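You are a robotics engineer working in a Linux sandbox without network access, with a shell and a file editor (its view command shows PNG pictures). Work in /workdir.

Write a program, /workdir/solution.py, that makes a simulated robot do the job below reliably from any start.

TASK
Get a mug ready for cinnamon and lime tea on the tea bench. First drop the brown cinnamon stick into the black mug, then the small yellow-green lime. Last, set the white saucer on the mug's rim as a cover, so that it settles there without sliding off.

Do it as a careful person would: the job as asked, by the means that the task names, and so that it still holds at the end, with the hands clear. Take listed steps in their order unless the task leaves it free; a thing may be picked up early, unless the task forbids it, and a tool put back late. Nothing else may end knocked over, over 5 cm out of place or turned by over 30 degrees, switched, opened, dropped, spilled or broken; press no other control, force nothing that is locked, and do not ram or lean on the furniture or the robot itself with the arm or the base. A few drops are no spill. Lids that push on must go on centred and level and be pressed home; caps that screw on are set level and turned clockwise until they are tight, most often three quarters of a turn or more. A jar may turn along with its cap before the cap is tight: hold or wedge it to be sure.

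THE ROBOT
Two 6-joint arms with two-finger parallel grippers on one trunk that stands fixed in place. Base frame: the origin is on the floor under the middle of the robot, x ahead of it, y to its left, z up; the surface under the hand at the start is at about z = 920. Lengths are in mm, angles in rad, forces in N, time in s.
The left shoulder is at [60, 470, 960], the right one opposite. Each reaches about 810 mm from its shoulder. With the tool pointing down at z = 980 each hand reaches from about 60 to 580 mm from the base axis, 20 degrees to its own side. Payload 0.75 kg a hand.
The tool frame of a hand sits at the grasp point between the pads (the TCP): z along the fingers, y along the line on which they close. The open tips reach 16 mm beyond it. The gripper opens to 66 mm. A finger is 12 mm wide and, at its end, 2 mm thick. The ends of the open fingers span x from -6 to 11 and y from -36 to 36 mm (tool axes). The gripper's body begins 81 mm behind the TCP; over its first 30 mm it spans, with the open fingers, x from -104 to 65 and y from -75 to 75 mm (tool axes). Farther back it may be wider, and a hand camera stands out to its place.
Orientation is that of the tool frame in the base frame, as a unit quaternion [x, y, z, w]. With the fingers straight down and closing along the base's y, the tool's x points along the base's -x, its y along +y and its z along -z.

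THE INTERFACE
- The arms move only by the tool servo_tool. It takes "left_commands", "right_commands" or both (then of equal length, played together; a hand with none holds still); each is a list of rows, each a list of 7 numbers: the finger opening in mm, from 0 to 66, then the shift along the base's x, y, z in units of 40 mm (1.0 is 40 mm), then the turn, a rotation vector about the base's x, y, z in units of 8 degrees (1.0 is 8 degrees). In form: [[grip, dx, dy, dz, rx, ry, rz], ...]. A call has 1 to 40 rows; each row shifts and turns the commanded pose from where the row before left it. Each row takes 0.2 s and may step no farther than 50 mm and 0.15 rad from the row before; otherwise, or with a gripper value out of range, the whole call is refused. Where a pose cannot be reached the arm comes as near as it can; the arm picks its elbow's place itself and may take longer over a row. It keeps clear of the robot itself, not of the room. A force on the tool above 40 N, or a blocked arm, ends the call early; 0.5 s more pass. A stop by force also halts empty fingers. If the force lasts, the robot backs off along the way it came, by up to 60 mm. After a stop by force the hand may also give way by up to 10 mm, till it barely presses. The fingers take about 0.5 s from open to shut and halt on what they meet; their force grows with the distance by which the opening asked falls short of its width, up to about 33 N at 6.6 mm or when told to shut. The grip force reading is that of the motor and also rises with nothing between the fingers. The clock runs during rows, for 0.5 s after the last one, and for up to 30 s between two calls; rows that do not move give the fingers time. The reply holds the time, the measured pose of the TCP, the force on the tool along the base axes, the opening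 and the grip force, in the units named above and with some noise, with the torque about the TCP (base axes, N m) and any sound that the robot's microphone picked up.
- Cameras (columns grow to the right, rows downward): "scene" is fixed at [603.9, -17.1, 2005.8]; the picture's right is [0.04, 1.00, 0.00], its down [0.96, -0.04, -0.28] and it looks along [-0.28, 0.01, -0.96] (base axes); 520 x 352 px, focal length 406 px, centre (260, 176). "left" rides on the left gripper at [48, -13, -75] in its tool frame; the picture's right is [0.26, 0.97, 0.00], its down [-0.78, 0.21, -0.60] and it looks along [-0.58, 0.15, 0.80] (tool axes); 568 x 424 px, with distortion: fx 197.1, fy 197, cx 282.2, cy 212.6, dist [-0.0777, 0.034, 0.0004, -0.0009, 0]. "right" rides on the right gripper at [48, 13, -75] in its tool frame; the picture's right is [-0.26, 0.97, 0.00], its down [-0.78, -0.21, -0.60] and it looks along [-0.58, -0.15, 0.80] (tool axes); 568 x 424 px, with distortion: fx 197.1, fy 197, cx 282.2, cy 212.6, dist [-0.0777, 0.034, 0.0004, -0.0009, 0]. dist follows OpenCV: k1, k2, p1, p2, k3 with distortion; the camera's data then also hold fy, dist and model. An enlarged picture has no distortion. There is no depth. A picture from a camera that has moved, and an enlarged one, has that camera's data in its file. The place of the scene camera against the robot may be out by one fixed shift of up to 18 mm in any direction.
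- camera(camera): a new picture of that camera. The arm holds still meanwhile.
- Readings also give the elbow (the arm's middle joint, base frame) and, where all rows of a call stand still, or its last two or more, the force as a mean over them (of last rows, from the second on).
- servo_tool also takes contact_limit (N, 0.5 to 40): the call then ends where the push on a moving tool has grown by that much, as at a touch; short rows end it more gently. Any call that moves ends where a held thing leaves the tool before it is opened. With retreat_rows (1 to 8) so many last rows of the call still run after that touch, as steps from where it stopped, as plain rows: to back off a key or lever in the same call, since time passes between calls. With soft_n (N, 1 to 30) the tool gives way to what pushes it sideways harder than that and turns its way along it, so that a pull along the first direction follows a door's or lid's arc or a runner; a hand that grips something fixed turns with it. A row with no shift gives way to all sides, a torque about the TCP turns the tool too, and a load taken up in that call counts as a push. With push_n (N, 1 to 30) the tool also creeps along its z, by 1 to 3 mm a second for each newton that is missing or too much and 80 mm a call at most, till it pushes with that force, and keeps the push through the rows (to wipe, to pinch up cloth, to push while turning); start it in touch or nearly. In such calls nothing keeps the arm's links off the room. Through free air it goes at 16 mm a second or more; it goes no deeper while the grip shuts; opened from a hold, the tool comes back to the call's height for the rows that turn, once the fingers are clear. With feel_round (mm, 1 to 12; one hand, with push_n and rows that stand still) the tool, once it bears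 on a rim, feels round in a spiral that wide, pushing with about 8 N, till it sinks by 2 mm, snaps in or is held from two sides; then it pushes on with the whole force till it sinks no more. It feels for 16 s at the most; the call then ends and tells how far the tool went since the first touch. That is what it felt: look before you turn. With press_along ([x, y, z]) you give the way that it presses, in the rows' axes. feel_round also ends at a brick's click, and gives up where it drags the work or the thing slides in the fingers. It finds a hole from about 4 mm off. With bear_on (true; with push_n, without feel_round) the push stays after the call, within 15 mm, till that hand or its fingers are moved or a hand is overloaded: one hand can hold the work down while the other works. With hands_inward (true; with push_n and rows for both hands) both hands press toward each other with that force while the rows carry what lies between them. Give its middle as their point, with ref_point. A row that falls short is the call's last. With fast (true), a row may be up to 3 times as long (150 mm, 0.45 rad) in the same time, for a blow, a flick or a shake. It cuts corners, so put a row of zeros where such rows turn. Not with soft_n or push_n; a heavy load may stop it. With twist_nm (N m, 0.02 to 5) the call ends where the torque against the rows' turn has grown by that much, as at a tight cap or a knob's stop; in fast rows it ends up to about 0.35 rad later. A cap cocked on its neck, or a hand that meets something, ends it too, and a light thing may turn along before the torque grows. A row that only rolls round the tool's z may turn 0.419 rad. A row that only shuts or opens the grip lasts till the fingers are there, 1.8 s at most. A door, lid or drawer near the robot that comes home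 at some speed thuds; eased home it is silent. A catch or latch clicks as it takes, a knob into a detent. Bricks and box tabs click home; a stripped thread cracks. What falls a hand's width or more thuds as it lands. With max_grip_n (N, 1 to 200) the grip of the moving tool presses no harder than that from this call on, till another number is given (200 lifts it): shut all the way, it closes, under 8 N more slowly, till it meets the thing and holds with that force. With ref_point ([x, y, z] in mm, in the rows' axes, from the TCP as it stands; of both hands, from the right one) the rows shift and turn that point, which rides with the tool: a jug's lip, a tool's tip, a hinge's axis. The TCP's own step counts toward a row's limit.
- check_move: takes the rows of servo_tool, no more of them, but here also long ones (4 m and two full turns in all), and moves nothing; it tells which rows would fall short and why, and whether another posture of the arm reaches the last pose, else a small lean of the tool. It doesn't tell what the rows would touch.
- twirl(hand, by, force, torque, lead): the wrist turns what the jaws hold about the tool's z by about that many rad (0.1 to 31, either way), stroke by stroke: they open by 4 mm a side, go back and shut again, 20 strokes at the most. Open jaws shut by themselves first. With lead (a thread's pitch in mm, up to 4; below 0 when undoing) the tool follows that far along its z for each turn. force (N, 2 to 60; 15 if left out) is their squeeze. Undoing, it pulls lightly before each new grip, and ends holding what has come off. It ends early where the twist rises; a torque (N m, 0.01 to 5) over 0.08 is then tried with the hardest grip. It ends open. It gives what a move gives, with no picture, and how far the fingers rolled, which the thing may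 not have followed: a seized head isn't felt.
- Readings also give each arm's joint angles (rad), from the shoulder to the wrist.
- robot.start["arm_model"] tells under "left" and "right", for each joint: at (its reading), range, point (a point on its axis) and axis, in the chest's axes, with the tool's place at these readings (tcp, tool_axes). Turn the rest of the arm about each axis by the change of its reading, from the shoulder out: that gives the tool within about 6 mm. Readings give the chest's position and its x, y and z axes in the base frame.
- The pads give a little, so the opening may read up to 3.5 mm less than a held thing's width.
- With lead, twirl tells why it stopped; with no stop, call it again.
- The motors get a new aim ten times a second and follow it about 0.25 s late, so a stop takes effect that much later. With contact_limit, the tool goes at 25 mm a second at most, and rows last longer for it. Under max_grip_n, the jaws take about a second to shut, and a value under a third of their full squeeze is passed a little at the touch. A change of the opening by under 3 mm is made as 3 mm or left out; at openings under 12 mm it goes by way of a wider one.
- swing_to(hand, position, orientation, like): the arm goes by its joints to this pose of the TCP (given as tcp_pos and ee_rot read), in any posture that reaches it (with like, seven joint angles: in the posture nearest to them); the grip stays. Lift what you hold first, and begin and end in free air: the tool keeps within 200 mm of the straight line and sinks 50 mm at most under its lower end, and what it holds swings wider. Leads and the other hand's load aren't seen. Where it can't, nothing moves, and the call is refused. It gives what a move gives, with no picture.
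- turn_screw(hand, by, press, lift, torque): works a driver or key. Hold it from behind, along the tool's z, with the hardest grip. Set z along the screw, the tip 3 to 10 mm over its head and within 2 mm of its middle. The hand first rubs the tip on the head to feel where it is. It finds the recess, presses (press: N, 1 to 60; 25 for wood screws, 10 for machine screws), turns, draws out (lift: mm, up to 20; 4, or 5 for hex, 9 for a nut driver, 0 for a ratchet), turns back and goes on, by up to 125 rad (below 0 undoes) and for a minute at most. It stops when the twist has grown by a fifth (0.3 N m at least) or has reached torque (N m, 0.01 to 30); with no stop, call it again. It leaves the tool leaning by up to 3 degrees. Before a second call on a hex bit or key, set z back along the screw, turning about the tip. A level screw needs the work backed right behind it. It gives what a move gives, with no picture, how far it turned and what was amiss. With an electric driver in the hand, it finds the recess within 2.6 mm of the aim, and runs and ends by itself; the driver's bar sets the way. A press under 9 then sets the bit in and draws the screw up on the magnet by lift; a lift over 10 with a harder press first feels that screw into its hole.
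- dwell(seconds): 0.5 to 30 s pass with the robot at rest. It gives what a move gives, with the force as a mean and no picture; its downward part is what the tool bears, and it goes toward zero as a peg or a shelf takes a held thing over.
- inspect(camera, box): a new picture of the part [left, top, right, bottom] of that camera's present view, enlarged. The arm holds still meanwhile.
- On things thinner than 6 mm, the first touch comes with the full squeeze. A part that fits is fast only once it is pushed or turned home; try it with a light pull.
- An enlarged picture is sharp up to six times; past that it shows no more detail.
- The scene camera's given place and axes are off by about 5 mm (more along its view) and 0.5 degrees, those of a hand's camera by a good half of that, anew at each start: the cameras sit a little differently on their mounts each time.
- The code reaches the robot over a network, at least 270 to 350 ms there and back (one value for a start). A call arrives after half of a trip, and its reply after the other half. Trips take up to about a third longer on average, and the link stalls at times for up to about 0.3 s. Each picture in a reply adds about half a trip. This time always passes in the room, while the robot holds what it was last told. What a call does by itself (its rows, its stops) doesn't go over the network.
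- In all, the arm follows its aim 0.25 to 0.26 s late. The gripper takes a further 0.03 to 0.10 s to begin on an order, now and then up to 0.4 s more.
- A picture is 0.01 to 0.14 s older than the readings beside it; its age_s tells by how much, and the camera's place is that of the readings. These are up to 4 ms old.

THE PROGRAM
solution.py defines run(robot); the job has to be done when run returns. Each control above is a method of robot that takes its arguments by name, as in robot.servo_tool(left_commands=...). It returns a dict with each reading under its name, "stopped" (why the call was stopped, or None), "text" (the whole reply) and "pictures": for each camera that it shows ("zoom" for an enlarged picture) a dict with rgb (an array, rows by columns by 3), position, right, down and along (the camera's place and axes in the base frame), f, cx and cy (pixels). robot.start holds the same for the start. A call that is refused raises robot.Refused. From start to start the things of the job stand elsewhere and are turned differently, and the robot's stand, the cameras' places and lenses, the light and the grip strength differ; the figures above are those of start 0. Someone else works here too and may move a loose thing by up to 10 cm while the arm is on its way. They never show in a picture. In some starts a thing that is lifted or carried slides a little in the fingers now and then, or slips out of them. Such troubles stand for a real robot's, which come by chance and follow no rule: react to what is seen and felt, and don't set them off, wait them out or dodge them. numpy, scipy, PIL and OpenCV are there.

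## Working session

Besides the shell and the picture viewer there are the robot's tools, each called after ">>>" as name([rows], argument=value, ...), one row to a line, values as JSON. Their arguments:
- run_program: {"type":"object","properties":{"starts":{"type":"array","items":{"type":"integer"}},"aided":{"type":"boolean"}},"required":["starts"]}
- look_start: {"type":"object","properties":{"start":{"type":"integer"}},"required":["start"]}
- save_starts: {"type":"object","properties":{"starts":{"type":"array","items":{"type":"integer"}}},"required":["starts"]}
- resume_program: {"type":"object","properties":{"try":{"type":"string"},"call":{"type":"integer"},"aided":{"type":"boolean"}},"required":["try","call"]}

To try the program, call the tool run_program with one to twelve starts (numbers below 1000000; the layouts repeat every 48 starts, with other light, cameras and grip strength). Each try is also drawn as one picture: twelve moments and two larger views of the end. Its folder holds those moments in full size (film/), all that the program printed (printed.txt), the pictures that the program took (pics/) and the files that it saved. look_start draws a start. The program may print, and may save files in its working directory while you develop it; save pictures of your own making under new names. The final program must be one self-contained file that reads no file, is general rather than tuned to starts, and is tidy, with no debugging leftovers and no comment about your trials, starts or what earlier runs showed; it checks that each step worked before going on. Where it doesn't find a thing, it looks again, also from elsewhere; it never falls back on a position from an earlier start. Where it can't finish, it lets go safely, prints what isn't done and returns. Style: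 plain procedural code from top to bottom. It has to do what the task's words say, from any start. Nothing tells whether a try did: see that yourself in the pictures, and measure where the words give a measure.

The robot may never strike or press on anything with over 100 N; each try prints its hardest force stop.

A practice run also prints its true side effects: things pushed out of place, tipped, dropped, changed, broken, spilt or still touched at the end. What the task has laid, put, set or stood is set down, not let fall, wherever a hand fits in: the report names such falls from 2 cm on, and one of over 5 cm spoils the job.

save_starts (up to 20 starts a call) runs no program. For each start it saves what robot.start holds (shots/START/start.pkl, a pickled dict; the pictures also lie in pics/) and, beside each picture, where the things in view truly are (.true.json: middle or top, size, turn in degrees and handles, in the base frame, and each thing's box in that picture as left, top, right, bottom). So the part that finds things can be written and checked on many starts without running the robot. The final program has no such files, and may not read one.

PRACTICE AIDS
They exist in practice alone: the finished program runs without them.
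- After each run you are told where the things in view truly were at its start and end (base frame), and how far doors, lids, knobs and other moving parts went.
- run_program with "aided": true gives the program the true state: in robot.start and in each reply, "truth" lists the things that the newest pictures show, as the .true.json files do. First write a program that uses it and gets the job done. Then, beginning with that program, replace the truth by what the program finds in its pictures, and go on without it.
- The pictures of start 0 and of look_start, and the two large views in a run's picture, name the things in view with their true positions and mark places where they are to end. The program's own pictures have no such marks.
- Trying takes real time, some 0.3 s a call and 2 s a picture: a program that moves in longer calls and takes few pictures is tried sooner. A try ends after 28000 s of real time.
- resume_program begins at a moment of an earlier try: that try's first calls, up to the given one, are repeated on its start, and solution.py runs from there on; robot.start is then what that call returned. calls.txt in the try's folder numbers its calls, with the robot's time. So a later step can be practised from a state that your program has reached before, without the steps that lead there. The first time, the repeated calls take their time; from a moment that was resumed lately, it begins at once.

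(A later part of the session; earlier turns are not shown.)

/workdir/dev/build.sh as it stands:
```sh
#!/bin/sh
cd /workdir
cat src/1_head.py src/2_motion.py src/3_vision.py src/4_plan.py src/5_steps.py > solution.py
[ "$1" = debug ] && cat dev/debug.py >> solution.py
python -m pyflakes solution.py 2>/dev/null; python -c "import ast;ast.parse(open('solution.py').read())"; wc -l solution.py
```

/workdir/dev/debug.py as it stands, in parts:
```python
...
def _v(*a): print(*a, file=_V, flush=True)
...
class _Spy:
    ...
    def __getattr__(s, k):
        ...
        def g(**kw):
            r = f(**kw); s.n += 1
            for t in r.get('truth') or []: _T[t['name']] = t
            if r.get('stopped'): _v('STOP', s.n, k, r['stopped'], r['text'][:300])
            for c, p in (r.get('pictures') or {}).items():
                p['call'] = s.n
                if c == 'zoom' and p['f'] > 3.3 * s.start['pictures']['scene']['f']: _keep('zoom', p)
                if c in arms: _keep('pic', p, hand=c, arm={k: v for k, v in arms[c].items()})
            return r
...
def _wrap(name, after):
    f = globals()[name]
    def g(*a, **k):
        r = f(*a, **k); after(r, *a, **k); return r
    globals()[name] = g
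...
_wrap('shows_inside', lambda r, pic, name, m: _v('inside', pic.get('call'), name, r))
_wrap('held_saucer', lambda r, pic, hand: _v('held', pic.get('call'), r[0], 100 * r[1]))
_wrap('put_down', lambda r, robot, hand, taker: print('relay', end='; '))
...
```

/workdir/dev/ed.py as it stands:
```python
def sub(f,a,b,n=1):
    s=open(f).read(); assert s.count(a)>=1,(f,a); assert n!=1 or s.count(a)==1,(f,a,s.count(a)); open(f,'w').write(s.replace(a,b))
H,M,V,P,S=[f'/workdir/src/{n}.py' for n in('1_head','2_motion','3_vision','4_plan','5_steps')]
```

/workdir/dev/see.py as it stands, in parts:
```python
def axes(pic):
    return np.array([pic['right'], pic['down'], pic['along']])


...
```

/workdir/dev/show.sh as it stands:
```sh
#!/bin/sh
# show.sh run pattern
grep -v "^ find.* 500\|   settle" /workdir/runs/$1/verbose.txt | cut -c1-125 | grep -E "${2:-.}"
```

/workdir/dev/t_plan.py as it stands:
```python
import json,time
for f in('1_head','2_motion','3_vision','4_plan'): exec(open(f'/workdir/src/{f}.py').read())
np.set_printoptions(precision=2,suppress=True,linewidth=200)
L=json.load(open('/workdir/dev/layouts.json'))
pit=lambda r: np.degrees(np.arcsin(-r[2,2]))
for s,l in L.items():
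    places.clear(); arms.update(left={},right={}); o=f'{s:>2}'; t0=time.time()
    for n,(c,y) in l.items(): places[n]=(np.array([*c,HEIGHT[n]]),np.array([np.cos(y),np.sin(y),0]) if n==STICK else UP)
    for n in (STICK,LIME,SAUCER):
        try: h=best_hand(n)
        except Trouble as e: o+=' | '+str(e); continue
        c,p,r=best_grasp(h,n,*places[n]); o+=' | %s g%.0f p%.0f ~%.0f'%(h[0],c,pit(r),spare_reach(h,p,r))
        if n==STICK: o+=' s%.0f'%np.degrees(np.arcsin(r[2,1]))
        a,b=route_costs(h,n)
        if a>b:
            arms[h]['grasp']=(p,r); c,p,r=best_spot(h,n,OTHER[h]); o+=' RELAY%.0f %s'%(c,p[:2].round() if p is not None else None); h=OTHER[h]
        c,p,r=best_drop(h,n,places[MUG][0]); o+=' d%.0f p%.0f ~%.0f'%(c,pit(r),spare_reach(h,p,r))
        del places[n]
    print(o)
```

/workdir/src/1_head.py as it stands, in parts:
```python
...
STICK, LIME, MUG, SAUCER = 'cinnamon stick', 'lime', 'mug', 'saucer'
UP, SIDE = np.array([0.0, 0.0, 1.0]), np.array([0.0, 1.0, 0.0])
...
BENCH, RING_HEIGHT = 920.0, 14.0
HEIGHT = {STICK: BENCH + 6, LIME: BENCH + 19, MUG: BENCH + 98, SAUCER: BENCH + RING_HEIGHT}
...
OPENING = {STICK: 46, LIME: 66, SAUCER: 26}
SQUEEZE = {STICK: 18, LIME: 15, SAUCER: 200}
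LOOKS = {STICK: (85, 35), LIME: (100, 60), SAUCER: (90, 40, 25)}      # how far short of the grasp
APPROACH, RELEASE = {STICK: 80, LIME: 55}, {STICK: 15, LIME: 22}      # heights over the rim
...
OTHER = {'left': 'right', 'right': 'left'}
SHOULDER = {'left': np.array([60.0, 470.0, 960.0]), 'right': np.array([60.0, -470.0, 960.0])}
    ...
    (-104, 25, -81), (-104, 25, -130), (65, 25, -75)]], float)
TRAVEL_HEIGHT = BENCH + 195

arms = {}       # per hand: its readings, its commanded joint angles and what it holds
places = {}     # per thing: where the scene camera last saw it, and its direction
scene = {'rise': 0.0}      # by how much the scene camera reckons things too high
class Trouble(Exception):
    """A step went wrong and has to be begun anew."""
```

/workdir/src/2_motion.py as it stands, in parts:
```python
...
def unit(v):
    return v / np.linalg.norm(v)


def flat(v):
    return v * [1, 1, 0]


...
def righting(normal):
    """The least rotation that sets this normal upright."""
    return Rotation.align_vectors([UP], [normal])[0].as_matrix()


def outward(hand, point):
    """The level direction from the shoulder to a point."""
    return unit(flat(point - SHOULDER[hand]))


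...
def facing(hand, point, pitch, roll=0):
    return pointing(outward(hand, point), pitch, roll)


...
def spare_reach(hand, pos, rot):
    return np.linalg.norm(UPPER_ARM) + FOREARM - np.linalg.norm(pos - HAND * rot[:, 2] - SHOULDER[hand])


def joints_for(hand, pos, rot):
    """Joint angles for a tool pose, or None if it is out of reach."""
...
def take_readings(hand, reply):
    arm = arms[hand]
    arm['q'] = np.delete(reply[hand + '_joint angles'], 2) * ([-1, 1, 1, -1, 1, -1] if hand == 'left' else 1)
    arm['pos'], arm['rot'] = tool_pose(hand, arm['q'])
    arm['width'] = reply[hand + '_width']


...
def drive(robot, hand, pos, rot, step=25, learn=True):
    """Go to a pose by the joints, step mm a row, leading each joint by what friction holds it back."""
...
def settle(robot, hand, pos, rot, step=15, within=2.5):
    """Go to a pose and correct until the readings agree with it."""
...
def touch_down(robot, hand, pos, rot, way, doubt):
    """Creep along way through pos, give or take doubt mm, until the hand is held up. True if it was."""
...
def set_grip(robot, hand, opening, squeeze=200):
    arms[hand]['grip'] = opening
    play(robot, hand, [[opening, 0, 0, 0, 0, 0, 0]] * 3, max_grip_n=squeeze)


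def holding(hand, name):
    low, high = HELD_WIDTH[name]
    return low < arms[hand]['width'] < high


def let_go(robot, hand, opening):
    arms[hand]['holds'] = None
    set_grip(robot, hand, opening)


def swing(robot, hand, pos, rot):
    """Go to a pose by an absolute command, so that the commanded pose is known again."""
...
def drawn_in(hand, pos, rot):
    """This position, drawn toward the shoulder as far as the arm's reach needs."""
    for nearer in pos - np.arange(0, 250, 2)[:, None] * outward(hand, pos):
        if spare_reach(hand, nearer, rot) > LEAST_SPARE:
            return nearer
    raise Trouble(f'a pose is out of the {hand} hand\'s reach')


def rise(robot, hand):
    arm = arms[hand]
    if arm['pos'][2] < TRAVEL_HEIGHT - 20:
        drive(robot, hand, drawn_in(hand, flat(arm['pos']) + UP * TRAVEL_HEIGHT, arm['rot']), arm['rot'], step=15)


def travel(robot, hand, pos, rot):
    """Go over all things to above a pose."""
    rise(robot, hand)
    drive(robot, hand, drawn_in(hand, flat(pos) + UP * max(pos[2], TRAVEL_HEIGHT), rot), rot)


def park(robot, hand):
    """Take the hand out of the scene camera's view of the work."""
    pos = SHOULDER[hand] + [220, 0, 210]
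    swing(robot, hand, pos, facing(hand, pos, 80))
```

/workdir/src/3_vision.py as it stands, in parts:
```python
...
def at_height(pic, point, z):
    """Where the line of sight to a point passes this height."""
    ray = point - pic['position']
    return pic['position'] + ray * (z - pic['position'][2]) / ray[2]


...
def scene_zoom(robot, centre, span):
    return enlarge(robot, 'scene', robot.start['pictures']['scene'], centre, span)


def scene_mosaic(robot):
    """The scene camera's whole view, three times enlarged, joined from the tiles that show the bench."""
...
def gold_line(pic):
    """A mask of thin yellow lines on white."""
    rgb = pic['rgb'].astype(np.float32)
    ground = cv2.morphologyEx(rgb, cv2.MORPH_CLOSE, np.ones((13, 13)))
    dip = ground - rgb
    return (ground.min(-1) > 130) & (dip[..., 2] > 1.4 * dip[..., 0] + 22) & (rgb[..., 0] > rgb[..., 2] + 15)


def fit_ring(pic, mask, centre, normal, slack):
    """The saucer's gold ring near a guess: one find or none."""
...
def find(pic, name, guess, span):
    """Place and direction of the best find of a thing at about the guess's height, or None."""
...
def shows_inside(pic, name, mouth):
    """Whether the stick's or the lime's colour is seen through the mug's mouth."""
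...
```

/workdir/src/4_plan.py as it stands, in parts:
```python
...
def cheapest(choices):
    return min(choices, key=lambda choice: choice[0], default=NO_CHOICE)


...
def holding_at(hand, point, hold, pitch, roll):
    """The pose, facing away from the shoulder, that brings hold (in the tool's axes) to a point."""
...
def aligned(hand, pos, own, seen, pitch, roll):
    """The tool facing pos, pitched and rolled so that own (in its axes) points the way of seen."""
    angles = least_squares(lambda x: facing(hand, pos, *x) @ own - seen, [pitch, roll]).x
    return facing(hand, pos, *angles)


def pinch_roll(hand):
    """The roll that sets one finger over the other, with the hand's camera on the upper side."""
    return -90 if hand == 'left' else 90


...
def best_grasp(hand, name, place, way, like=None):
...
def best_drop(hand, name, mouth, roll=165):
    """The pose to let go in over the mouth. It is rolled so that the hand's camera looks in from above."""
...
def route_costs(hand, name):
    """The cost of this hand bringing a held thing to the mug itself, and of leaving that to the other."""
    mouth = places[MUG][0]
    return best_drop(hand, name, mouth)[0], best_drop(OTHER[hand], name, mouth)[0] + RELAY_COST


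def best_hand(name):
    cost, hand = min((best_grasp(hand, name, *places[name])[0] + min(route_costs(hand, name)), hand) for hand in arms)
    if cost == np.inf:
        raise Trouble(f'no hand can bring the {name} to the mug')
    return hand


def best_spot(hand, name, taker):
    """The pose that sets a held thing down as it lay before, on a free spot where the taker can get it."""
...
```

```bash
cd /workdir; cat > src/5_steps.py <<'E'
# ---------------------------------------------------------------- looking

def hand_picture(robot, hand):
    return robot.camera(camera=hand)['pictures'][hand]


def look(robot, hand, name, guess, span):
    """Place and direction of a thing, by the hand's camera and as the hand's readings have it."""
    arm = arms[hand]
    for again in (False, True):
        if again:
            drive(robot, hand, drawn_in(hand, arm['pos'] + 25 * UP - 10 * outward(hand, guess), arm['rot']), arm['rot'])
        pic = hand_picture(robot, hand)
        found = find(pic, name, guess, span)
        if found and np.linalg.norm(flat(found[0] - guess)) < span + 15:
            break
    else:
        raise Trouble(f'the {name} is not where it was')
    place, way = found
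    if name == STICK:       # its length tells little of its distance, as it is seen at a slant
        place = at_height(pic, place, HEIGHT[STICK] + np.clip(0.4 * (place[2] - HEIGHT[STICK]), -8, 8))
    if name == SAUCER:      # it lies level, so its tilt is the tilt of the hand beyond its readings
        place = arm['pos'] + righting(way) @ (place - arm['pos'])
    return place, way


def search(robot, name):
    """Look over the bench for a thing with the cameras of the free hands, and note where it is."""
    for hand in [hand for hand in arms if not arms[hand]['holds']]:
        side, found = np.sign(SHOULDER[hand][1]), None
        for x, y in ((330, 250), (330, 50), (450, 100), (480, 280)):
            pos = np.array([x, side * y, TRAVEL_HEIGHT + 10])
            travel(robot, hand, pos, facing(hand, pos, 45, 165))
            pic = hand_picture(robot, hand)
            found = find(pic, name, at_height(pic, pic['position'] + pic['along'], HEIGHT[name]), 260)
            if found:
                break
        park(robot, hand)
        if found:
            places[name] = at_height(pic, found[0], HEIGHT[name]), found[1]
            return
    raise Trouble(f'the {name} is not to be seen')


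def survey(robot, names):
    """Note where the scene camera sees these things now. Returns the picture and those that it missed."""
    pic, missed = scene_mosaic(robot), []
    for name in names:
        found = find(pic, name, np.array([500, 0, HEIGHT[name]]), 500)
        if found:
            places[name] = at_height(pic, found[0], HEIGHT[name]), found[1]
        else:
            missed.append(name)
    return pic, missed


# ---------------------------------------------------------------- steps

def pick(robot, hand, name):
    """Take a thing from the bench, aiming anew with each look on the way down."""
    arm = arms[hand]
    place, way = places[name]
    _, pos, rot = best_grasp(hand, name, place, way if name == STICK else UP)
    set_grip(robot, hand, OPENING[name])
    travel(robot, hand, pos - LOOKS[name][0] * rot[:, 2], rot)
    span = 60
    for short in LOOKS[name] + LOOKS[name][-1:] * 2:
        settle(robot, hand, drawn_in(hand, pos - short * rot[:, 2], rot), rot)
        before, (place, way) = place, look(robot, hand, name, place, span)
        cost, pos, rot = best_grasp(hand, name, place, way, like=rot)
        if cost == np.inf:
            raise Trouble(f'the {hand} hand cannot reach the {name}')
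        if short == LOOKS[name][-1] and np.linalg.norm(flat(place - before)) < 8:
            break
        span = 30
    touch_down(robot, hand, pos, rot, rot[:, 2], 12 if name == STICK else 9)
    # Leaning fingers rise as they shut on the stick, so the hand sinks by as much.
    last_bit = {STICK: UP * (1 - 17 * abs(rot[2, 1])), LIME: 4 * UP, SAUCER: 11 * outward(hand, pos)}[name]
    drive(robot, hand, arm['pos'] + last_bit, rot, step=4, learn=False)
    set_grip(robot, hand, 0, SQUEEZE[name])
    if not holding(hand, name):
        raise Trouble(f'the grasp missed the {name}')
    arm.update(holds=name, grasp=(arm['pos'], rot))
    places[name] = place, way
    pos = arm['pos'] + UP * 45
    if name == SAUCER:      # it tips up in the pinch
        rot = facing(hand, pos, 36, pinch_roll(hand))
    drive(robot, hand, drawn_in(hand, pos, rot), rot, step=8)


def withdraw(robot, hand):
    """Take the open hand back along its fingers, then up and out of the way."""
    arm = arms[hand]
    if arm['pos'][2] < TRAVEL_HEIGHT - 20:
        drive(robot, hand, drawn_in(hand, arm['pos'] - 45 * arm['rot'][:, 2], arm['rot']), arm['rot'], step=8)
    rise(robot, hand)
    park(robot, hand)


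def put_down(robot, hand, taker):
    """Set the held thing on the bench where the taker can get it."""
    name = arms[hand]['holds']
    cost, pos, rot = best_spot(hand, name, taker)
    if cost == np.inf:
        raise Trouble(f'there is no spot for the {name}')
    travel(robot, hand, pos, rot)
    drive(robot, hand, drawn_in(hand, pos + UP * 40, rot), rot, step=15)
    if not touch_down(robot, hand, pos, rot, -UP, 15):
        raise Trouble(f'the {name} did not meet the bench')
    drive(robot, hand, arms[hand]['pos'] + UP, rot, learn=False)
    let_go(robot, hand, OPENING[name])
    withdraw(robot, hand)


def come_over_mug(robot, hand, name):
    """Go above the mug, sighting it past the fingers on the way. Gives its mouth and the pose to let go in."""
    mouth, roll = places[MUG][0], 165 * np.sign(arms[hand]['q'][5] or 1)
    out = outward(hand, mouth)
    aside = -60 * np.sign(SHOULDER[hand][1]) * np.cross(UP, out)
    for short, height, pitch, span in ((110, 88, 42, 60), (85, 66, 38, 30)):
        pos = mouth - short * out + aside + height * UP
        rot = facing(hand, pos, pitch, roll)
        if span == 60:
            travel(robot, hand, pos, rot)
        drive(robot, hand, drawn_in(hand, pos, rot), rot, step=15)
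        mouth = look(robot, hand, MUG, mouth, span)[0]
        mouth[2] = max(mouth[2], HEIGHT[MUG] - 8)
    cost, pos, rot = best_drop(hand, name, mouth, roll)
    if cost == np.inf:
        raise Trouble(f'the {hand} hand cannot reach the mug')
    drive(robot, hand, drawn_in(hand, flat(pos) + UP * (mouth[2] + APPROACH[name]), rot), rot, step=15)
    return mouth, pos, rot


def peek(robot, hand, name, mouth, pos, rot):
    """Look into the mug between the open fingers, and leave. True if the thing is seen inside."""
    drive(robot, hand, drawn_in(hand, pos + UP * 40 - 12 * outward(hand, pos), rot), rot, step=10)
    set_grip(robot, hand, 66)
    inside = shows_inside(hand_picture(robot, hand), name, mouth)
    rise(robot, hand)
    park(robot, hand)
    return inside


def drop_in(robot, hand, name):
    """Let the held stick or lime go in the mug's mouth. True if it is then seen inside."""
    mouth, pos, rot = come_over_mug(robot, hand, name)
    settle(robot, hand, drawn_in(hand, pos + UP * 12, rot), rot, step=10, within=5)
    settle(robot, hand, drawn_in(hand, pos, rot), rot, step=8)
    let_go(robot, hand, 30 if name == STICK else 52)
    return peek(robot, hand, name, mouth, pos, rot)


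def held_saucer(robot, hand):
    """The held saucer's middle and normal in the tool's axes."""
    arm, side, pic = arms[hand], np.sign(pinch_roll(hand)), hand_picture(robot, hand)
    guess, mask = arm['pos'] + arm['rot'] @ [2, 24 * side, 44], gold_line(pic)
    normals = [arm['rot'] @ unit(np.array([twist, 0.85 * side, -0.52])) for twist in (0, 0.15, -0.15)]
    odd, centre, normal = cheapest(found for normal in normals for found in fit_ring(pic, mask, guess, normal, 10))
    if odd > 1:
        raise Trouble('the saucer is not held as it should be')
    return (centre - arm['pos']) @ arm['rot'], normal @ arm['rot']


def scene_ring(robot, guess, span):
    """Where the scene camera sees the middle of the saucer's ring, its height reckoned from its size."""
    found = find(scene_zoom(robot, guess, span + 60), SAUCER, guess, span)
    if not found:
        raise Trouble('the scene camera does not see the saucer')
    return found[0]


def cover(robot, hand):
    """Set the held saucer level on the mug's rim, centring it in the scene camera's view."""
    arm, roll = arms[hand], pinch_roll(hand)
    mouth, upright = places[MUG][0], places[SAUCER][1]
    hold, own = held_saucer(robot, hand)
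    pos, rot = holding_at(hand, mouth - 135 * outward(hand, mouth) + UP * 55, hold, 32, roll)
    rot = aligned(hand, pos, own, upright, 32, roll)
    drive(robot, hand, drawn_in(hand, flat(arm['pos']) + UP * pos[2], arm['rot']), arm['rot'], step=12)
    settle(robot, hand, pos, rot, step=12)
    pic = scene_zoom(robot, mouth, 70)
    found = find(pic, MUG, mouth, 30)
    if not found:
        raise Trouble('the mug is not where it was')
    mouth = at_height(pic, found[0], HEIGHT[MUG] + scene['rise'])
    places[MUG] = at_height(pic, found[0], HEIGHT[MUG]), UP
    ring = scene_ring(robot, arm['pos'] + arm['rot'] @ hold + UP * scene['rise'], 45)
    for gap in (32, 12, 3):
        goal = mouth + UP * (RING_HEIGHT + gap)
        for _ in range(3):
            pos = arm['pos'] + goal - ring
            hold, own = held_saucer(robot, hand)
            rot = aligned(hand, pos, own, upright, 32, roll)
            pos += (arm['rot'] - rot) @ hold
            settle(robot, hand, drawn_in(hand, pos, rot), rot, step=10, within=1.5)
            ring = scene_ring(robot, goal, 20)
            if np.linalg.norm(ring - goal) < (8 if gap > 20 else 3):
                break
        if np.linalg.norm(ring - goal) > 8:
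            raise Trouble('the saucer does not come over the mug')
    let_go(robot, hand, 16)
    drive(robot, hand, arm['pos'] - 40 * outward(hand, mouth) + UP * 8, arm['rot'], step=6)
    withdraw(robot, hand)


def lies_on_mug(robot):
    """Whether the saucer is seen to cover the mug."""
    goal = places[MUG][0] + UP * (RING_HEIGHT - 2 + scene['rise'])
    pic = scene_zoom(robot, goal, 90)
    found = find(pic, SAUCER, goal, 30)
    return bool(found) and abs(found[0][2] - goal[2]) < 25


def recover(robot, name):
    """After trouble, empty hands go back to their places; one that still holds its thing draws back."""
    for hand, arm in arms.items():
        take_readings(hand, robot.dwell(seconds=0.5))
        if arm['holds'] and holding(hand, name):
            rise(robot, hand)
            back = max(0, 240 - np.linalg.norm(flat(places[MUG][0] - arm['pos'])))
            swing(robot, hand, drawn_in(hand, arm['pos'] - back * outward(hand, arm['pos']), arm['rot']), arm['rot'])
        else:
            let_go(robot, hand, arm['grip'] or OPENING[name])
            withdraw(robot, hand)


def attempt(robot, name, rest):
    """One go at bringing a thing to the mug. True once it is seen to be there."""
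    hand = next((hand for hand in arms if arms[hand]['holds']), None)
    if name == SAUCER and not hand and lies_on_mug(robot):
        return True
    pic, missed = survey(robot, [MUG] + rest + ([] if hand else [name]))
    if MUG in missed:
        search(robot, MUG)
    if not hand:
        if name != SAUCER and MUG not in missed and shows_inside(pic, name, places[MUG][0]):
            return True
        if name in missed:
            near = min(arms, key=lambda hand: np.linalg.norm(places[MUG][0] - SHOULDER[hand]))
            if name != SAUCER and peek(robot, near, name, *come_over_mug(robot, near, name)):
                return True
            search(robot, name)
        if name == SAUCER:
            scene['rise'] = scene_ring(robot, places[SAUCER][0], 20)[2] - HEIGHT[SAUCER]
        hand = best_hand(name)
        pick(robot, hand, name)
    itself, relayed = route_costs(hand, name)
    if itself > relayed:
        put_down(robot, hand, OTHER[hand])
        return False
    if name != SAUCER:
        return drop_in(robot, hand, name)
    cover(robot, hand)
    return lies_on_mug(robot)


def bring(robot, name, rest):
    """Try until a thing is at the mug, or else leave it on the bench. True if it got there."""
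    troubled = False
    for tries_left in range(TRIES, -1, -1):
        try:
            if troubled:
                recover(robot, name)
                troubled = False
            if not tries_left:
                for hand in [hand for hand in arms if arms[hand]['holds']]:
                    put_down(robot, hand, hand)
            elif attempt(robot, name, rest):
                return True
        except (Trouble, robot.Refused) as trouble:
            print(trouble)
            troubled = True
    return False


def run(robot):
    for hand in SHOULDER:
        arms[hand] = {'grip': 66, 'holds': None}
        park(robot, hand)
    order = [STICK, LIME, SAUCER]
    for k, name in enumerate(order):
        if not bring(robot, name, order[k + 1:]):
            print('Not done: bringing these to the mug:', ', '.join(order[k:]))
            return
        places.pop(name, None)
    print('Done: the cinnamon stick and the lime are in the mug, and the saucer covers it.')
E
python - <<'E'
exec(open('/workdir/dev/ed.py').read())
sub(H,"TRAVEL_HEIGHT = BENCH + 195\n","TRAVEL_HEIGHT = BENCH + 195\nTRIES = 8       # for each thing\n")
D='/workdir/dev/debug.py'
sub(D,"_wrap('held_saucer', lambda r, pic, hand: _v('held', pic.get('call'), r[0], 100 * r[1]))","_wrap('held_saucer', lambda r, robot, hand: _v('held', robot.n, r[0], 100 * r[1]))\n_wrap('drive', lambda r, robot, hand, pos, rot, *a, **k: _v('     drive', robot.n, hand[0], 'err', (1000 * (arms[hand]['q'] - joints_for(hand, pos, rot))).round().astype(int), 'lag', (1000 * (arms[hand]['q'] - arms[hand]['aim'])).round().astype(int), 'off', arms[hand]['pos'] - pos, 'at', arms[hand]['pos'].round().astype(int), '~%.0f' % spare_reach(hand, pos, rot), 'F%.0f' % robot.F))")
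sub(D,"            for t in r.get('truth')","            s.F = max(np.linalg.norm(r.get(h + '_force', [0])) for h in SHOULDER)\n            for t in r.get('truth')")
sub(D,"r['text'][:300])","'F%.0f' % s.F)")
sub('/workdir/dev/show.sh','\\|   settle"','\\|   settle\\|     drive"')
E
sh dev/build.sh debug; sh dev/show.sh 011_start21 | head; python dev/t_plan.py | cut -c1-45 | paste - - 
```

```text
963 solution.py
inside 3 cinnamon stick False
grip 12 right 46 -> 45.9
 find 16 cinnamon stick 60 [-3.8  1.4 12.1] way [-55.   83.5   0. ]
  look cinnamon stick shift [22.9 -2.7  4.8] vs true [ 3.  -3.2  4.8]
 find 19 cinnamon stick 30 [-3.2  2.6 11.7] way [-55.6  83.1  -0. ]
  look cinnamon stick shift [-0.6  0.2 -0.1] vs true [ 2.4 -2.9  4.7]
touch 26 True past 2.1 z 946.6
grip 28 right 0 -> 0.0
Traceback (most recent call last):
  File "solution.py", line 869, in run
 0 | r g0 p65 ~160 s0 d6 p30 ~65 | l g0 p65 ~	 1 | r g0 p65 ~190 s0 RELAY14 [371.  55.] d19
10 | r g0 p65 ~163 s0 d1 p35 ~71 | r g0 p65 ~	11 | r g6 p63 ~74 s10 RELAY2 [398. -27.] d13 
12 | r g0 p65 ~231 s0 d9 p25 ~60 | r g0 p65 ~	13 | r g0 p65 ~200 s0 d4 p35 ~66 | l g0 p65 ~
14 | r g0 p65 ~273 s0 d2 p35 ~85 | r g0 p65 ~	15 | r g36 p65 ~75 s0 d1 p35 ~72 | r g0 p65 ~
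16 | r g0 p65 ~229 s0 d1 p35 ~107 | r g0 p65 	17 | r g0 p65 ~142 s0 RELAY0 [411. -40.] d3 p
18 | l g41 p50 ~35 s20 d5 p35 ~56 | l g0 p65 	19 | l g6 p63 ~66 s-10 d6 p35 ~55 | l g0 p65 
20 | r g0 p65 ~115 s0 d5 p30 ~64 | l g0 p65 ~	21 | r g21 p63 ~46 s10 d15 p25 ~53 | l g0 p65
22 | r g2 p65 ~69 s0 d15 p20 ~54 | l g0 p65 ~	23 | r g0 p65 ~193 s0 d8 p30 ~69 | l g0 p65 ~
24 | r g0 p65 ~175 s0 RELAY4 [413. -40.] d4 p	25 | l g24 p58 ~53 s-20 d5 p35 ~56 | l g0 p65
26 | r g28 p63 ~171 s-10 d2 p35 ~80 | r g0 p6	27 | l g0 p65 ~112 s0 d1 p35 ~133 | l g0 p65 
28 | r g0 p65 ~180 s0 d24 p15 ~52 | l g0 p65 	29 | r g0 p65 ~252 s0 d2 p35 ~78 | r g0 p65 ~
30 | r g0 p65 ~149 s0 d34 p15 ~42 | l g44 p55	31 | r g1 p65 ~102 s0 d18 p25 ~56 | l g14 p55
```

>>> run_program(starts=[8,21,18,10,5,1,2,4,9,11], aided=true)

```text
start 8: the program ran to its end; ended at 232 s after 150 calls; force stops 0; side effects: none; picture: runs/014_start8/film.png
truly, at the start (base frame, mm): cinnamon stick middle [443.0, -78.0, 926.0], turned 165.0 degrees; mug middle [524.0, 25.0, 969.0], turned -6.0 degrees; lime middle [391.0, 173.0, 939.0], turned -84.0 degrees; saucer middle [615.0, 165.0, 928.0], turned -98.0 degrees; tea glass middle [560.0, -330.0, 966.0], turned 150.0 degrees; water glass middle [560.0, -730.0, 978.0], turned 0.0 degrees; serving tray middle [645.0, -550.0, 930.0], turned 0.0 degrees
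truly, at the end (base frame, mm): mug middle [523.0, 25.0, 969.0], turned -6.0 degrees; saucer middle [503.0, 27.0, 1024.0], turned -117.0 degrees; tea glass middle [560.0, -330.0, 966.0], turned 150.0 degrees; water glass middle [560.0, -730.0, 978.0], turned 0.0 degrees; coffee pot middle [643.0, 438.0, 972.0], turned -65.0 degrees; serving tray middle [645.0, -550.0, 930.0], turned 0.0 degrees
truly, parts that move: tokens drawer slides from 0 (shut) to 336 (open) mm: 0 at the start, 0 to 0 on the way, 0 at the end; sugar plunger slides from 0 (shut) to 12 (open) mm: -0 at the start, -0 to -0 on the way, -0 at the end; spoons drawer slides from 0 (shut) to 336 (open) mm: 0 at the start, 0 to 0 on the way, 0 at the end; tea plunger slides from 0 (shut) to 12 (open) mm: -0 at the start, -0 to -0 on the way, -0 at the end; coffee plunger slides from 0 (shut) to 12 (open) mm: -0 at the start, -0 to -0 on the way, -0 at the end; gas knob turns from 0 (shut) to 160 (open) degrees: 0 at the start, 0 to 0 on the way, 0 at the end; coffee plate dial turns from 0 (shut) to 160 (open) degrees: 0 at the start, 0 to 0 on the way, 0 at the end
Done: the cinnamon stick and the lime are in the mug, and the saucer covers it.
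calls 150 real 313s

start 21: the program ran to its end; ended at 220 s after 141 calls; force stops 0; side effects: none; picture: runs/014_start21/film.png
truly, at the start (base frame, mm): cinnamon stick middle [507.0, -137.0, 926.0], turned -56.0 degrees; mug middle [549.0, 40.0, 969.0], turned -179.0 degrees; lime middle [452.0, 146.0, 939.0], turned 61.0 degrees; saucer middle [634.0, 164.0, 928.0], turned -177.0 degrees; tea glass middle [610.0, -330.0, 966.0], turned 150.0 degrees; gas knob middle [637.0, 660.0, 962.0], turned to 0.0 degrees (shut 0.0, open 160.0); water glass middle [610.0, -730.0, 978.0], turned 0.0 degrees
truly, at the end (base frame, mm): cinnamon stick middle [575.0, 52.0, 960.0], turned 152.0 degrees; mug middle [549.0, 40.0, 969.0], turned -179.0 degrees; saucer middle [565.0, 41.0, 1023.0], turned 168.0 degrees; tea glass middle [610.0, -330.0, 966.0], turned 150.0 degrees
truly, parts that move: gas knob turns from 0 (shut) to 160 (open) degrees: 0 at the start, 0 to 0 on the way, 0 at the end; tokens drawer slides from 0 (shut) to 336 (open) mm: 0 at the start, 0 to 0 on the way, 0 at the end; spoons drawer slides from 0 (shut) to 336 (open) mm: 0 at the start, 0 to 0 on the way, 0 at the end; coffee plate dial turns from 0 (shut) to 160 (open) degrees: 0 at the start, 0 to 0 on the way, 0 at the end; sugar plunger slides from 0 (shut) to 12 (open) mm: -0 at the start, -0 to -0 on the way, -0 at the end; coffee plunger slides from 0 (shut) to 12 (open) mm: -0 at the start, -0 to -0 on the way, -0 at the end
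Done: the cinnamon stick and the lime are in the mug, and the saucer covers it.
calls 141 real 302s

start 18: the program ran to its end; ended at 476 s after 306 calls; force stops 0; side effects: none; picture: runs/014_start18/film.png
truly, at the start (base frame, mm): cinnamon stick middle [480.0, -82.0, 926.0], turned -94.0 degrees; mug middle [597.0, 53.0, 969.0], turned -149.0 degrees; lime middle [340.0, 42.0, 939.0], turned -98.0 degrees; saucer middle [603.0, 236.0, 928.0], turned 88.0 degrees; tea glass middle [610.0, -330.0, 966.0], turned 150.0 degrees; water glass middle [610.0, -730.0, 978.0], turned 0.0 degrees
truly, at the end (base frame, mm): mug middle [610.0, 73.0, 969.0], turned -160.0 degrees; saucer middle [625.0, 77.0, 1024.0], turned 62.0 degrees; tea glass middle [610.0, -330.0, 966.0], turned 150.0 degrees
truly, parts that move: tokens drawer slides from 0 (shut) to 336 (open) mm: 0 at the start, 0 to 0 on the way, 0 at the end; tea plunger slides from 0 (shut) to 12 (open) mm: -0 at the start, -0 to -0 on the way, -0 at the end; sugar plunger slides from 0 (shut) to 12 (open) mm: -0 at the start, -0 to -0 on the way, -0 at the end; spoons drawer slides from 0 (shut) to 336 (open) mm: 0 at the start, 0 to 0 on the way, 0 at the end; coffee plunger slides from 0 (shut) to 12 (open) mm: -0 at the start, -0 to -0 on the way, -0 at the end; coffee plate dial turns from 0 (shut) to 160 (open) degrees: 0 at the start, 0 to 0 on the way, 0 at the end; gas knob turns from 0 (shut) to 160 (open) degrees: 0 at the start, 0 to 0 on the way, 0 at the end
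the mug is not where it was
relay; the scene camera does not see the saucer
relay; the scene camera does not see the saucer
Done: the cinnamon stick and the lime are in the mug, and the saucer covers it.
calls 306 real 717s

start 10: the program ran to its end; ended at 324 s after 207 calls; force stops 0; side effects: none; picture: runs/014_start10/film.png
truly, at the start (base frame, mm): cinnamon stick middle [495.0, -358.0, 926.0], turned -48.0 degrees; mug middle [649.0, -113.0, 969.0], turned 22.0 degrees; lime middle [478.0, -45.0, 939.0], turned -18.0 degrees; saucer middle [537.0, 109.0, 928.0], turned -2.0 degrees; gas knob middle [587.0, 510.0, 962.0], turned to 0.0 degrees (shut 0.0, open 160.0); spark button middle [595.0, 630.0, 964.0], slid to -0.0 (shut 0.0, open 4.0); sponge middle [555.0, 702.0, 934.0]; coffee pot middle [649.0, -239.0, 972.0], turned -80.0 degrees
truly, at the end (base frame, mm): mug middle [649.0, -113.0, 969.0], turned 22.0 degrees; saucer middle [632.0, -121.0, 1024.0], turned -21.0 degrees; tea glass middle [560.0, -480.0, 966.0], turned 150.0 degrees; gas knob middle [587.0, 510.0, 962.0], turned to 0.0 degrees (shut 0.0, open 160.0)
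truly, parts that move: gas knob turns from 0 (shut) to 160 (open) degrees: 0 at the start, 0 to 0 on the way, 0 at the end; spark button slides from 0 (shut) to 4 (open) mm: -0 at the start, -0 to -0 on the way, -0 at the end; tea plunger slides from 0 (shut) to 12 (open) mm: -0 at the start, -0 to -0 on the way, -0 at the end; sugar plunger slides from 0 (shut) to 12 (open) mm: -0 at the start, -0 to -0 on the way, -0 at the end; mill crank turns from 0 (shut) to 360 (open) degrees: -0 at the start, -0 to -0 on the way, -0 at the end; coffee plate dial turns from 0 (shut) to 160 (open) degrees: 0 at the start, 0 to 0 on the way, 0 at the end; coffee plunger slides from 0 (shut) to 12 (open) mm: -0 at the start, -0 to -0 on the way, -0 at the end
relay; something holds the right hand back
Done: the cinnamon stick and the lime are in the mug, and the saucer covers it.
calls 207 real 470s

start 5: the program ran to its end; ended at 665 s after 368 calls; force stops 0; side effects: none; picture: runs/014_start5/film.png
truly, at the start (base frame, mm): cinnamon stick middle [551.0, -136.0, 926.0], turned -144.0 degrees; mug middle [695.0, 94.0, 969.0], turned -63.0 degrees; lime middle [527.0, 169.0, 939.0], turned 68.0 degrees; saucer middle [636.0, 274.0, 928.0], turned -112.0 degrees
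truly, at the end (base frame, mm): cinnamon stick middle [695.0, 117.0, 964.0], turned -125.0 degrees; mug middle [694.0, 94.0, 969.0], turned -63.0 degrees; lime middle [538.0, 263.0, 938.0], turned -121.0 degrees; saucer middle [570.0, -18.0, 928.0], turned -128.0 degrees
truly, parts that move: tokens drawer slides from 0 (shut) to 336 (open) mm: 0 at the start, 0 to 0 on the way, 0 at the end; tea plunger slides from 0 (shut) to 12 (open) mm: -0 at the start, -0 to -0 on the way, -0 at the end; spoons drawer slides from 0 (shut) to 336 (open) mm: 0 at the start, 0 to 0 on the way, 0 at the end; sugar plunger slides from 0 (shut) to 12 (open) mm: -0 at the start, -0 to -0 on the way, -0 at the end; coffee plunger slides from 0 (shut) to 12 (open) mm: -0 at the start, -0 to -0 on the way, -0 at the end; coffee plate dial turns from 0 (shut) to 160 (open) degrees: 0 at the start, 0 to 0 on the way, 0 at the end; gas knob turns from 0 (shut) to 160 (open) degrees: 0 at the start, 0 to 0 on the way, 0 at the end
relay; the mug is not where it was
the mug is not to be seen
the mug is not to be seen
the mug is not to be seen
relay; the mug is not where it was
the mug is not where it was
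relay; Not done: bringing these to the mug: saucer
calls 368 real 1042s

start 1: the program ran to its end; ended at 252 s after 192 calls; force stops 0; side effects: none; picture: runs/014_start1/film.png
truly, at the start (base frame, mm): cinnamon stick middle [425.0, -177.0, 926.0], turned 13.0 degrees; mug middle [648.0, 19.0, 969.0], turned -61.0 degrees; lime middle [427.0, -35.0, 939.0], turned -112.0 degrees; saucer middle [535.0, 190.0, 928.0], turned -56.0 degrees; tea glass middle [560.0, -380.0, 966.0], turned 150.0 degrees; gas knob middle [587.0, 610.0, 962.0], turned to 0.0 degrees (shut 0.0, open 160.0); coffee pot middle [643.0, 388.0, 972.0], turned -65.0 degrees; serving tray middle [645.0, -600.0, 930.0], turned 0.0 degrees
truly, at the end (base frame, mm): cinnamon stick middle [634.0, 28.0, 963.0], turned 43.0 degrees; mug middle [648.0, 19.0, 969.0], turned -61.0 degrees; lime middle [427.0, -35.0, 939.0], turned -112.0 degrees; saucer middle [535.0, 190.0, 928.0], turned -56.0 degrees; tea glass middle [560.0, -380.0, 966.0], turned 150.0 degrees; gas knob middle [587.0, 610.0, 962.0], turned to 0.0 degrees (shut 0.0, open 160.0); coffee pot middle [643.0, 388.0, 972.0], turned -65.0 degrees
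truly, parts that move: gas knob turns from 0 (shut) to 160 (open) degrees: 0 at the start, 0 to 0 on the way, 0 at the end; sugar plunger slides from 0 (shut) to 12 (open) mm: -0 at the start, -0 to -0 on the way, -0 at the end; tea plunger slides from 0 (shut) to 12 (open) mm: -0 at the start, -0 to -0 on the way, -0 at the end; coffee plunger slides from 0 (shut) to 12 (open) mm: -0 at the start, -0 to -0 on the way, -0 at the end; coffee plate dial turns from 0 (shut) to 160 (open) degrees: 0 at the start, 0 to 0 on the way, 0 at the end
the right hand cannot reach the mug
the right hand cannot reach the mug
the right hand cannot reach the mug
the right hand cannot reach the mug
the right hand cannot reach the mug
the right hand cannot reach the mug
the right hand cannot reach the mug
Not done: bringing these to the mug: cinnamon stick, lime, saucer
calls 192 real 421s

start 2: the program ran to its end; ended at 223 s after 143 calls; force stops 0; side effects: none; picture: runs/014_start2/film.png
truly, at the start (base frame, mm): cinnamon stick middle [380.0, -214.0, 926.0], turned -154.0 degrees; mug middle [508.0, 55.0, 969.0], turned -169.0 degrees; lime middle [359.0, 93.0, 939.0], turned -11.0 degrees; saucer middle [544.0, 233.0, 928.0], turned -142.0 degrees; tea glass middle [560.0, -330.0, 966.0], turned 150.0 degrees; water glass middle [560.0, -730.0, 978.0], turned 0.0 degrees; serving tray middle [645.0, -550.0, 930.0], turned 0.0 degrees
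truly, at the end (base frame, mm): cinnamon stick middle [553.0, 51.0, 966.0], turned -134.0 degrees; mug middle [508.0, 54.0, 969.0], turned -169.0 degrees; saucer middle [524.0, 60.0, 1024.0], turned -157.0 degrees; tea glass middle [560.0, -330.0, 966.0], turned 150.0 degrees; gas knob middle [587.0, 660.0, 962.0], turned to 0.0 degrees (shut 0.0, open 160.0); water glass middle [560.0, -730.0, 978.0], turned 0.0 degrees; coffee pot middle [643.0, 438.0, 972.0], turned -65.0 degrees; serving tray middle [645.0, -550.0, 930.0], turned 0.0 degrees
truly, parts that move: gas knob turns from 0 (shut) to 160 (open) degrees: 0 at the start, 0 to 0 on the way, 0 at the end; tokens drawer slides from 0 (shut) to 336 (open) mm: 0 at the start, 0 to 0 on the way, 0 at the end; spoons drawer slides from 0 (shut) to 336 (open) mm: 0 at the start, 0 to 0 on the way, 0 at the end; sugar plunger slides from 0 (shut) to 12 (open) mm: -0 at the start, -0 to -0 on the way, -0 at the end; coffee plunger slides from 0 (shut) to 12 (open) mm: -0 at the start, -0 to -0 on the way, -0 at the end; coffee plate dial turns from 0 (shut) to 160 (open) degrees: 0 at the start, 0 to 0 on the way, 0 at the end
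Done: the cinnamon stick and the lime are in the mug, and the saucer covers it.
calls 143 real 320s

start 4: the program ran to its end; ended at 273 s after 207 calls; force stops 0; side effects: none; picture: runs/014_start4/film.png
truly, at the start (base frame, mm): cinnamon stick middle [295.0, -111.0, 926.0], turned -160.0 degrees; mug middle [520.0, 11.0, 969.0], turned -90.0 degrees; lime middle [380.0, 52.0, 939.0], turned -54.0 degrees; saucer middle [611.0, 159.0, 928.0], turned -45.0 degrees; tea glass middle [560.0, -330.0, 966.0], turned 150.0 degrees; gas knob middle [587.0, 660.0, 962.0], turned to 0.0 degrees (shut 0.0, open 160.0); water glass middle [560.0, -730.0, 978.0], turned 0.0 degrees; coffee pot middle [643.0, 438.0, 972.0], turned -65.0 degrees; serving tray middle [645.0, -550.0, 930.0], turned 0.0 degrees
truly, at the end (base frame, mm): cinnamon stick middle [493.0, 24.0, 966.0], turned 49.0 degrees; mug middle [520.0, 11.0, 969.0], turned -90.0 degrees; lime middle [522.0, 41.0, 944.0], turned 158.0 degrees; saucer middle [611.0, 159.0, 928.0], turned -45.0 degrees; tea glass middle [560.0, -330.0, 966.0], turned 150.0 degrees; water glass middle [560.0, -730.0, 978.0], turned 0.0 degrees; coffee pot middle [643.0, 438.0, 972.0], turned -65.0 degrees; serving tray middle [645.0, -550.0, 930.0], turned 0.0 degrees
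truly, parts that move: gas knob turns from 0 (shut) to 160 (open) degrees: 0 at the start, 0 to 0 on the way, 0 at the end; tokens drawer slides from 0 (shut) to 336 (open) mm: 0 at the start, 0 to 0 on the way, 0 at the end; spoons drawer slides from 0 (shut) to 336 (open) mm: 0 at the start, 0 to 0 on the way, 0 at the end; sugar plunger slides from 0 (shut) to 12 (open) mm: -0 at the start, -0 to -0 on the way, -0 at the end; coffee plate dial turns from 0 (shut) to 160 (open) degrees: 0 at the start, 0 to 0 on the way, 0 at the end
the left hand was stopped: stopped in row 6 (left hand): the held thing left the tool; the commanded pose is now the measured one
the scene camera does not see the saucer
the scene camera does not see the saucer
the scene camera does not see the saucer
the scene camera does not see the saucer
the scene camera does not see the saucer
the scene camera does not see the saucer
the scene camera does not see the saucer
the scene camera does not see the saucer
Not done: bringing these to the mug: saucer
calls 207 real 370s

start 9: the program ran to its end; ended at 612 s after 366 calls; force stops 0; side effects: none; picture: runs/014_start9/film.png
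truly, at the start (base frame, mm): cinnamon stick middle [368.0, -219.0, 926.0], turned -96.0 degrees; mug middle [621.0, -22.0, 969.0], turned 12.0 degrees; lime middle [440.0, 24.0, 939.0], turned 178.0 degrees; saucer middle [656.0, 106.0, 928.0], turned -176.0 degrees; tea glass middle [610.0, -380.0, 966.0], turned 150.0 degrees; gas knob middle [637.0, 610.0, 962.0], turned to 0.0 degrees (shut 0.0, open 160.0)
truly, at the end (base frame, mm): cinnamon stick middle [592.0, -47.0, 965.0], turned 156.0 degrees; mug middle [621.0, -22.0, 969.0], turned 12.0 degrees; lime middle [613.0, -30.0, 944.0], turned -13.0 degrees; saucer middle [560.0, 255.0, 928.0], turned -169.0 degrees; tea glass middle [610.0, -380.0, 966.0], turned 150.0 degrees
truly, parts that move: gas knob turns from 0 (shut) to 160 (open) degrees: 0 at the start, 0 to 0 on the way, 0 at the end; tokens drawer slides from 0 (shut) to 336 (open) mm: 0 at the start, 0 to 0 on the way, 0 at the end; spoons drawer slides from 0 (shut) to 336 (open) mm: 0 at the start, 0 to 0 on the way, 0 at the end; coffee plate dial turns from 0 (shut) to 160 (open) degrees: 0 at the start, 0 to 0 on the way, 0 at the end; coffee plunger slides from 0 (shut) to 12 (open) mm: -0 at the start, -0 to -0 on the way, -0 at the end; sugar plunger slides from 0 (shut) to 12 (open) mm: -0 at the start, -0 to -0 on the way, -0 at the end
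something holds the right hand back
the mug is not where it was
the mug is not where it was
the mug is not where it was
the mug is not where it was
the mug is not where it was
the mug is not where it was
the mug is not where it was
the mug is not where it was
relay; Not done: bringing these to the mug: saucer
calls 366 real 951s

start 11: the program ran to its end; ended at 602 s after 369 calls; force stops 0; side effects: none; picture: runs/014_start11/film.png
truly, at the start (base frame, mm): cinnamon stick middle [512.0, -149.0, 926.0], turned 138.0 degrees; mug middle [615.0, 70.0, 969.0], turned 152.0 degrees; lime middle [426.0, 153.0, 939.0], turned 130.0 degrees; saucer middle [586.0, 246.0, 928.0], turned 120.0 degrees; tea glass middle [610.0, -330.0, 966.0], turned 150.0 degrees; water glass middle [610.0, -730.0, 978.0], turned 0.0 degrees
truly, at the end (base frame, mm): cinnamon stick middle [652.0, 66.0, 966.0], turned 104.0 degrees; mug middle [614.0, 70.0, 969.0], turned 152.0 degrees; lime middle [622.0, 65.0, 943.0], turned 173.0 degrees; saucer middle [569.0, 231.0, 928.0], turned 122.0 degrees
truly, parts that move: gas knob turns from 0 (shut) to 160 (open) degrees: 0 at the start, 0 to 0 on the way, 0 at the end; tokens drawer slides from 0 (shut) to 336 (open) mm: 0 at the start, 0 to 0 on the way, 0 at the end; spoons drawer slides from 0 (shut) to 336 (open) mm: 0 at the start, 0 to 0 on the way, 0 at the end; sugar plunger slides from 0 (shut) to 12 (open) mm: -0 at the start, -0 to -0 on the way, -0 at the end; mill crank turns from 0 (shut) to 360 (open) degrees: -0 at the start, -0 to -0 on the way, -0 at the end; coffee plunger slides from 0 (shut) to 12 (open) mm: -0 at the start, -0 to -0 on the way, -0 at the end; coffee plate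 dial turns from 0 (shut) to 160 (open) degrees: 0 at the start, 0 to 0 on the way, 0 at the end; tea plunger slides from 0 (shut) to 12 (open) mm: -0 at the start, -0 to -0 on the way, -0 at the end
relay; the mug is not where it was
the mug is not where it was
the mug is not where it was
the mug is not where it was
the mug is not where it was
the mug is not where it was
the mug is not where it was
the mug is not where it was
relay; Not done: bringing these to the mug: saucer
calls 369 real 962s
```

```bash
cd /workdir; for s in 5 1; do echo == $s; sh dev/show.sh 014_start$s | grep -v "^grip.*66\|260 None" | cut -c1-100 | sed -n '8,48p'; done
```

```text
== 5
grip 29 right 0 -> 10.2
PICKED 30 right cinnamon stick
touch 36 True past -13.0 z 952.7
grip 38 right 46 -> 46.4
inside 42 cinnamon stick False
grip 51 left 46 -> 46.1
 find 56 cinnamon stick 60 [-5.5  2.5 13.9] way [-5.9 99.8  0. ]
  look cinnamon stick shift [-1.  -1.4  5.5] vs true [-4.5 -5.3  5.5]
 find 60 cinnamon stick 30 [-4.8  1.9 11.9] way [-6.6 99.8 -0. ]
  look cinnamon stick shift [ 1.3 -0.9 -0.8] vs true [-3.2 -6.2  4.8]
touch 66 True past -0.7 z 943.0
grip 68 left 0 -> 10.2
PICKED 69 left cinnamon stick
 find 73 mug 60 [-1.3  4.5 -9.2] way [-3.8  4.4 99.8]
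  look mug shift [ 4.3  9.9 -9.2] vs true [-1.3  4.5 -9.2]
 find 75 mug 30 [ 1.   5.7 -9.5] way [-4.2  5.  99.8]
  look mug shift [ 2.3  1.1 -1.5] vs true [ 1.   5.7 -9.5]
grip 79 left 30 -> 30.4
inside 82 cinnamon stick True
 find 95 mug 260 [-166.5  168.6    3.3] way [ 4.1  4.2 99.8]
 find 102 lime 60 [-4.5 -2.4  7.7] way [  0.   0. 100.]
  look lime shift [-0.9  2.4  7.7] vs true [-4.5 -2.4  7.7]
 find 104 lime 30 [-3.2 -3.1  4.6] way [  0.   0. 100.]
  look lime shift [ 1.2 -0.7 -3.1] vs true [-3.2 -3.1  4.6]
touch 113 True past 4.6 z 939.2
grip 115 left 0 -> 35.5
PICKED 116 left lime
 find 120 mug 60 [-141.7  174.2   -1.2] way [ 2.2  4.8 99.9]
  look mug shift [21.4  5.8 -1.2] vs true [-141.7  174.2   -1.2]
 find 122 mug 30 [-126.5  174.7  -11.3] way [ 1.7  5.1 99.9]
  look mug shift [ 15.3   0.4 -10.2] vs true [-126.5  174.7  -11.3]
grip 126 left 52 -> 51.5
inside 129 lime True
 find 132 saucer 30 None
 find 143 mug 260 [-166.7  168.7    3.1] way [ 4.1  4.3 99.8]
 find 145 saucer 20 [ -4.1 -10.4   6.9] way [ -0.4  -0.1 100. ]
grip 146 left 26 -> 25.6
 find 150 saucer 60 [ 5.4  3.9 -3.1] way [ 2.2  4.7 99.9]
  look saucer shift [11.4 14.3 -1.8] vs true [ 7.   7.6 -1.8]
 find 152 saucer 30 [ 6.8  5.6 -3.2] way [ 1.9  4.8 99.9]
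  look saucer shift [ 0.5 -0.2 -1.2] vs true [ 7.5  7.3 -3. ]
== 1
grip 30 right 0 -> 9.7
PICKED 31 right cinnamon stick
 find 35 mug 60 [-1.5  2.9  6.7] way [-11.   -3.5  99.3]
  look mug shift [13.5 -1.2  6.7] vs true [-1.5  2.9  6.7]
 find 37 mug 30 [-1.8  1.7  6.4] way [-10.4  -3.   99.4]
  look mug shift [-0.3 -1.1 -0.3] vs true [-1.8  1.7  6.4]
 find 56 mug 60 [-1.9  2.7  6.9] way [-10.5  -3.3  99.4]
  look mug shift [13.  -1.3  6.9] vs true [-1.9  2.7  6.9]
 find 58 mug 30 [-1.7  1.2  6.3] way [-10.4  -2.7  99.4]
  look mug shift [ 0.3 -1.5 -0.6] vs true [-1.7  1.2  6.3]
 find 77 mug 60 [-1.6  2.4  4.7] way [-17.4  -5.9  98.3]
  look mug shift [13.3 -1.6  4.7] vs true [-1.6  2.4  4.7]
 find 79 mug 30 [-1.8  1.3  6.3] way [-10.2  -2.5  99.4]
  look mug shift [-0.2 -1.1  1.6] vs true [-1.8  1.3  6.3]
 find 98 mug 60 [-2.4  2.5  5.1] way [-16.6  -7.4  98.3]
  look mug shift [12.6 -1.6  5.1] vs true [-2.4  2.5  5.1]
 find 100 mug 30 [-1.9  1.5  6.3] way [-9.9 -3.7 99.4]
  look mug shift [ 0.4 -1.   1.2] vs true [-1.9  1.5  6.3]
 find 119 mug 60 [-1.7  3.   7.4] way [-9.7 -3.  99.5]
  look mug shift [13.3 -1.   7.4] vs true [-1.7  3.   7.4]
 find 121 mug 30 [-1.8  1.4  6.5] way [-10.3  -3.1  99.4]
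  look mug shift [-0.1 -1.6 -0.9] vs true [-1.8  1.4  6.5]
 find 140 mug 60 [-1.7  2.8  6.6] way [-10.4  -3.5  99.4]
  look mug shift [13.3 -1.2  6.6] vs true [-1.7  2.8  6.6]
 find 142 mug 30 [-1.8  1.4  6.3] way [-10.2  -2.8  99.4]
  look mug shift [-0.2 -1.4 -0.3] vs true [-1.8  1.4  6.3]
 find 161 mug 60 [-1.8  2.9  7.1] way [-9.7 -2.8 99.5]
  look mug shift [13.2 -1.1  7.1] vs true [-1.8  2.9  7.1]
 find 163 mug 30 [-1.7  1.4  6.1] way [-9.7 -3.5 99.5]
  look mug shift [ 0.1 -1.4 -1. ] vs true [-1.7  1.4  6.1]
 find 181 mug 60 [-1.5  2.8  6.8] way [-10.7  -3.   99.4]
  look mug shift [13.5 -1.2  6.8] vs true [-1.5  2.8  6.8]
 find 183 mug 30 [-1.8  1.1  6.1] way [-10.3  -3.3  99.4]
  look mug shift [-0.3 -1.7 -0.7] vs true [-1.8  1.1  6.1]
grip 187 right 30 -> 29.7
inside 190 cinnamon stick False
```

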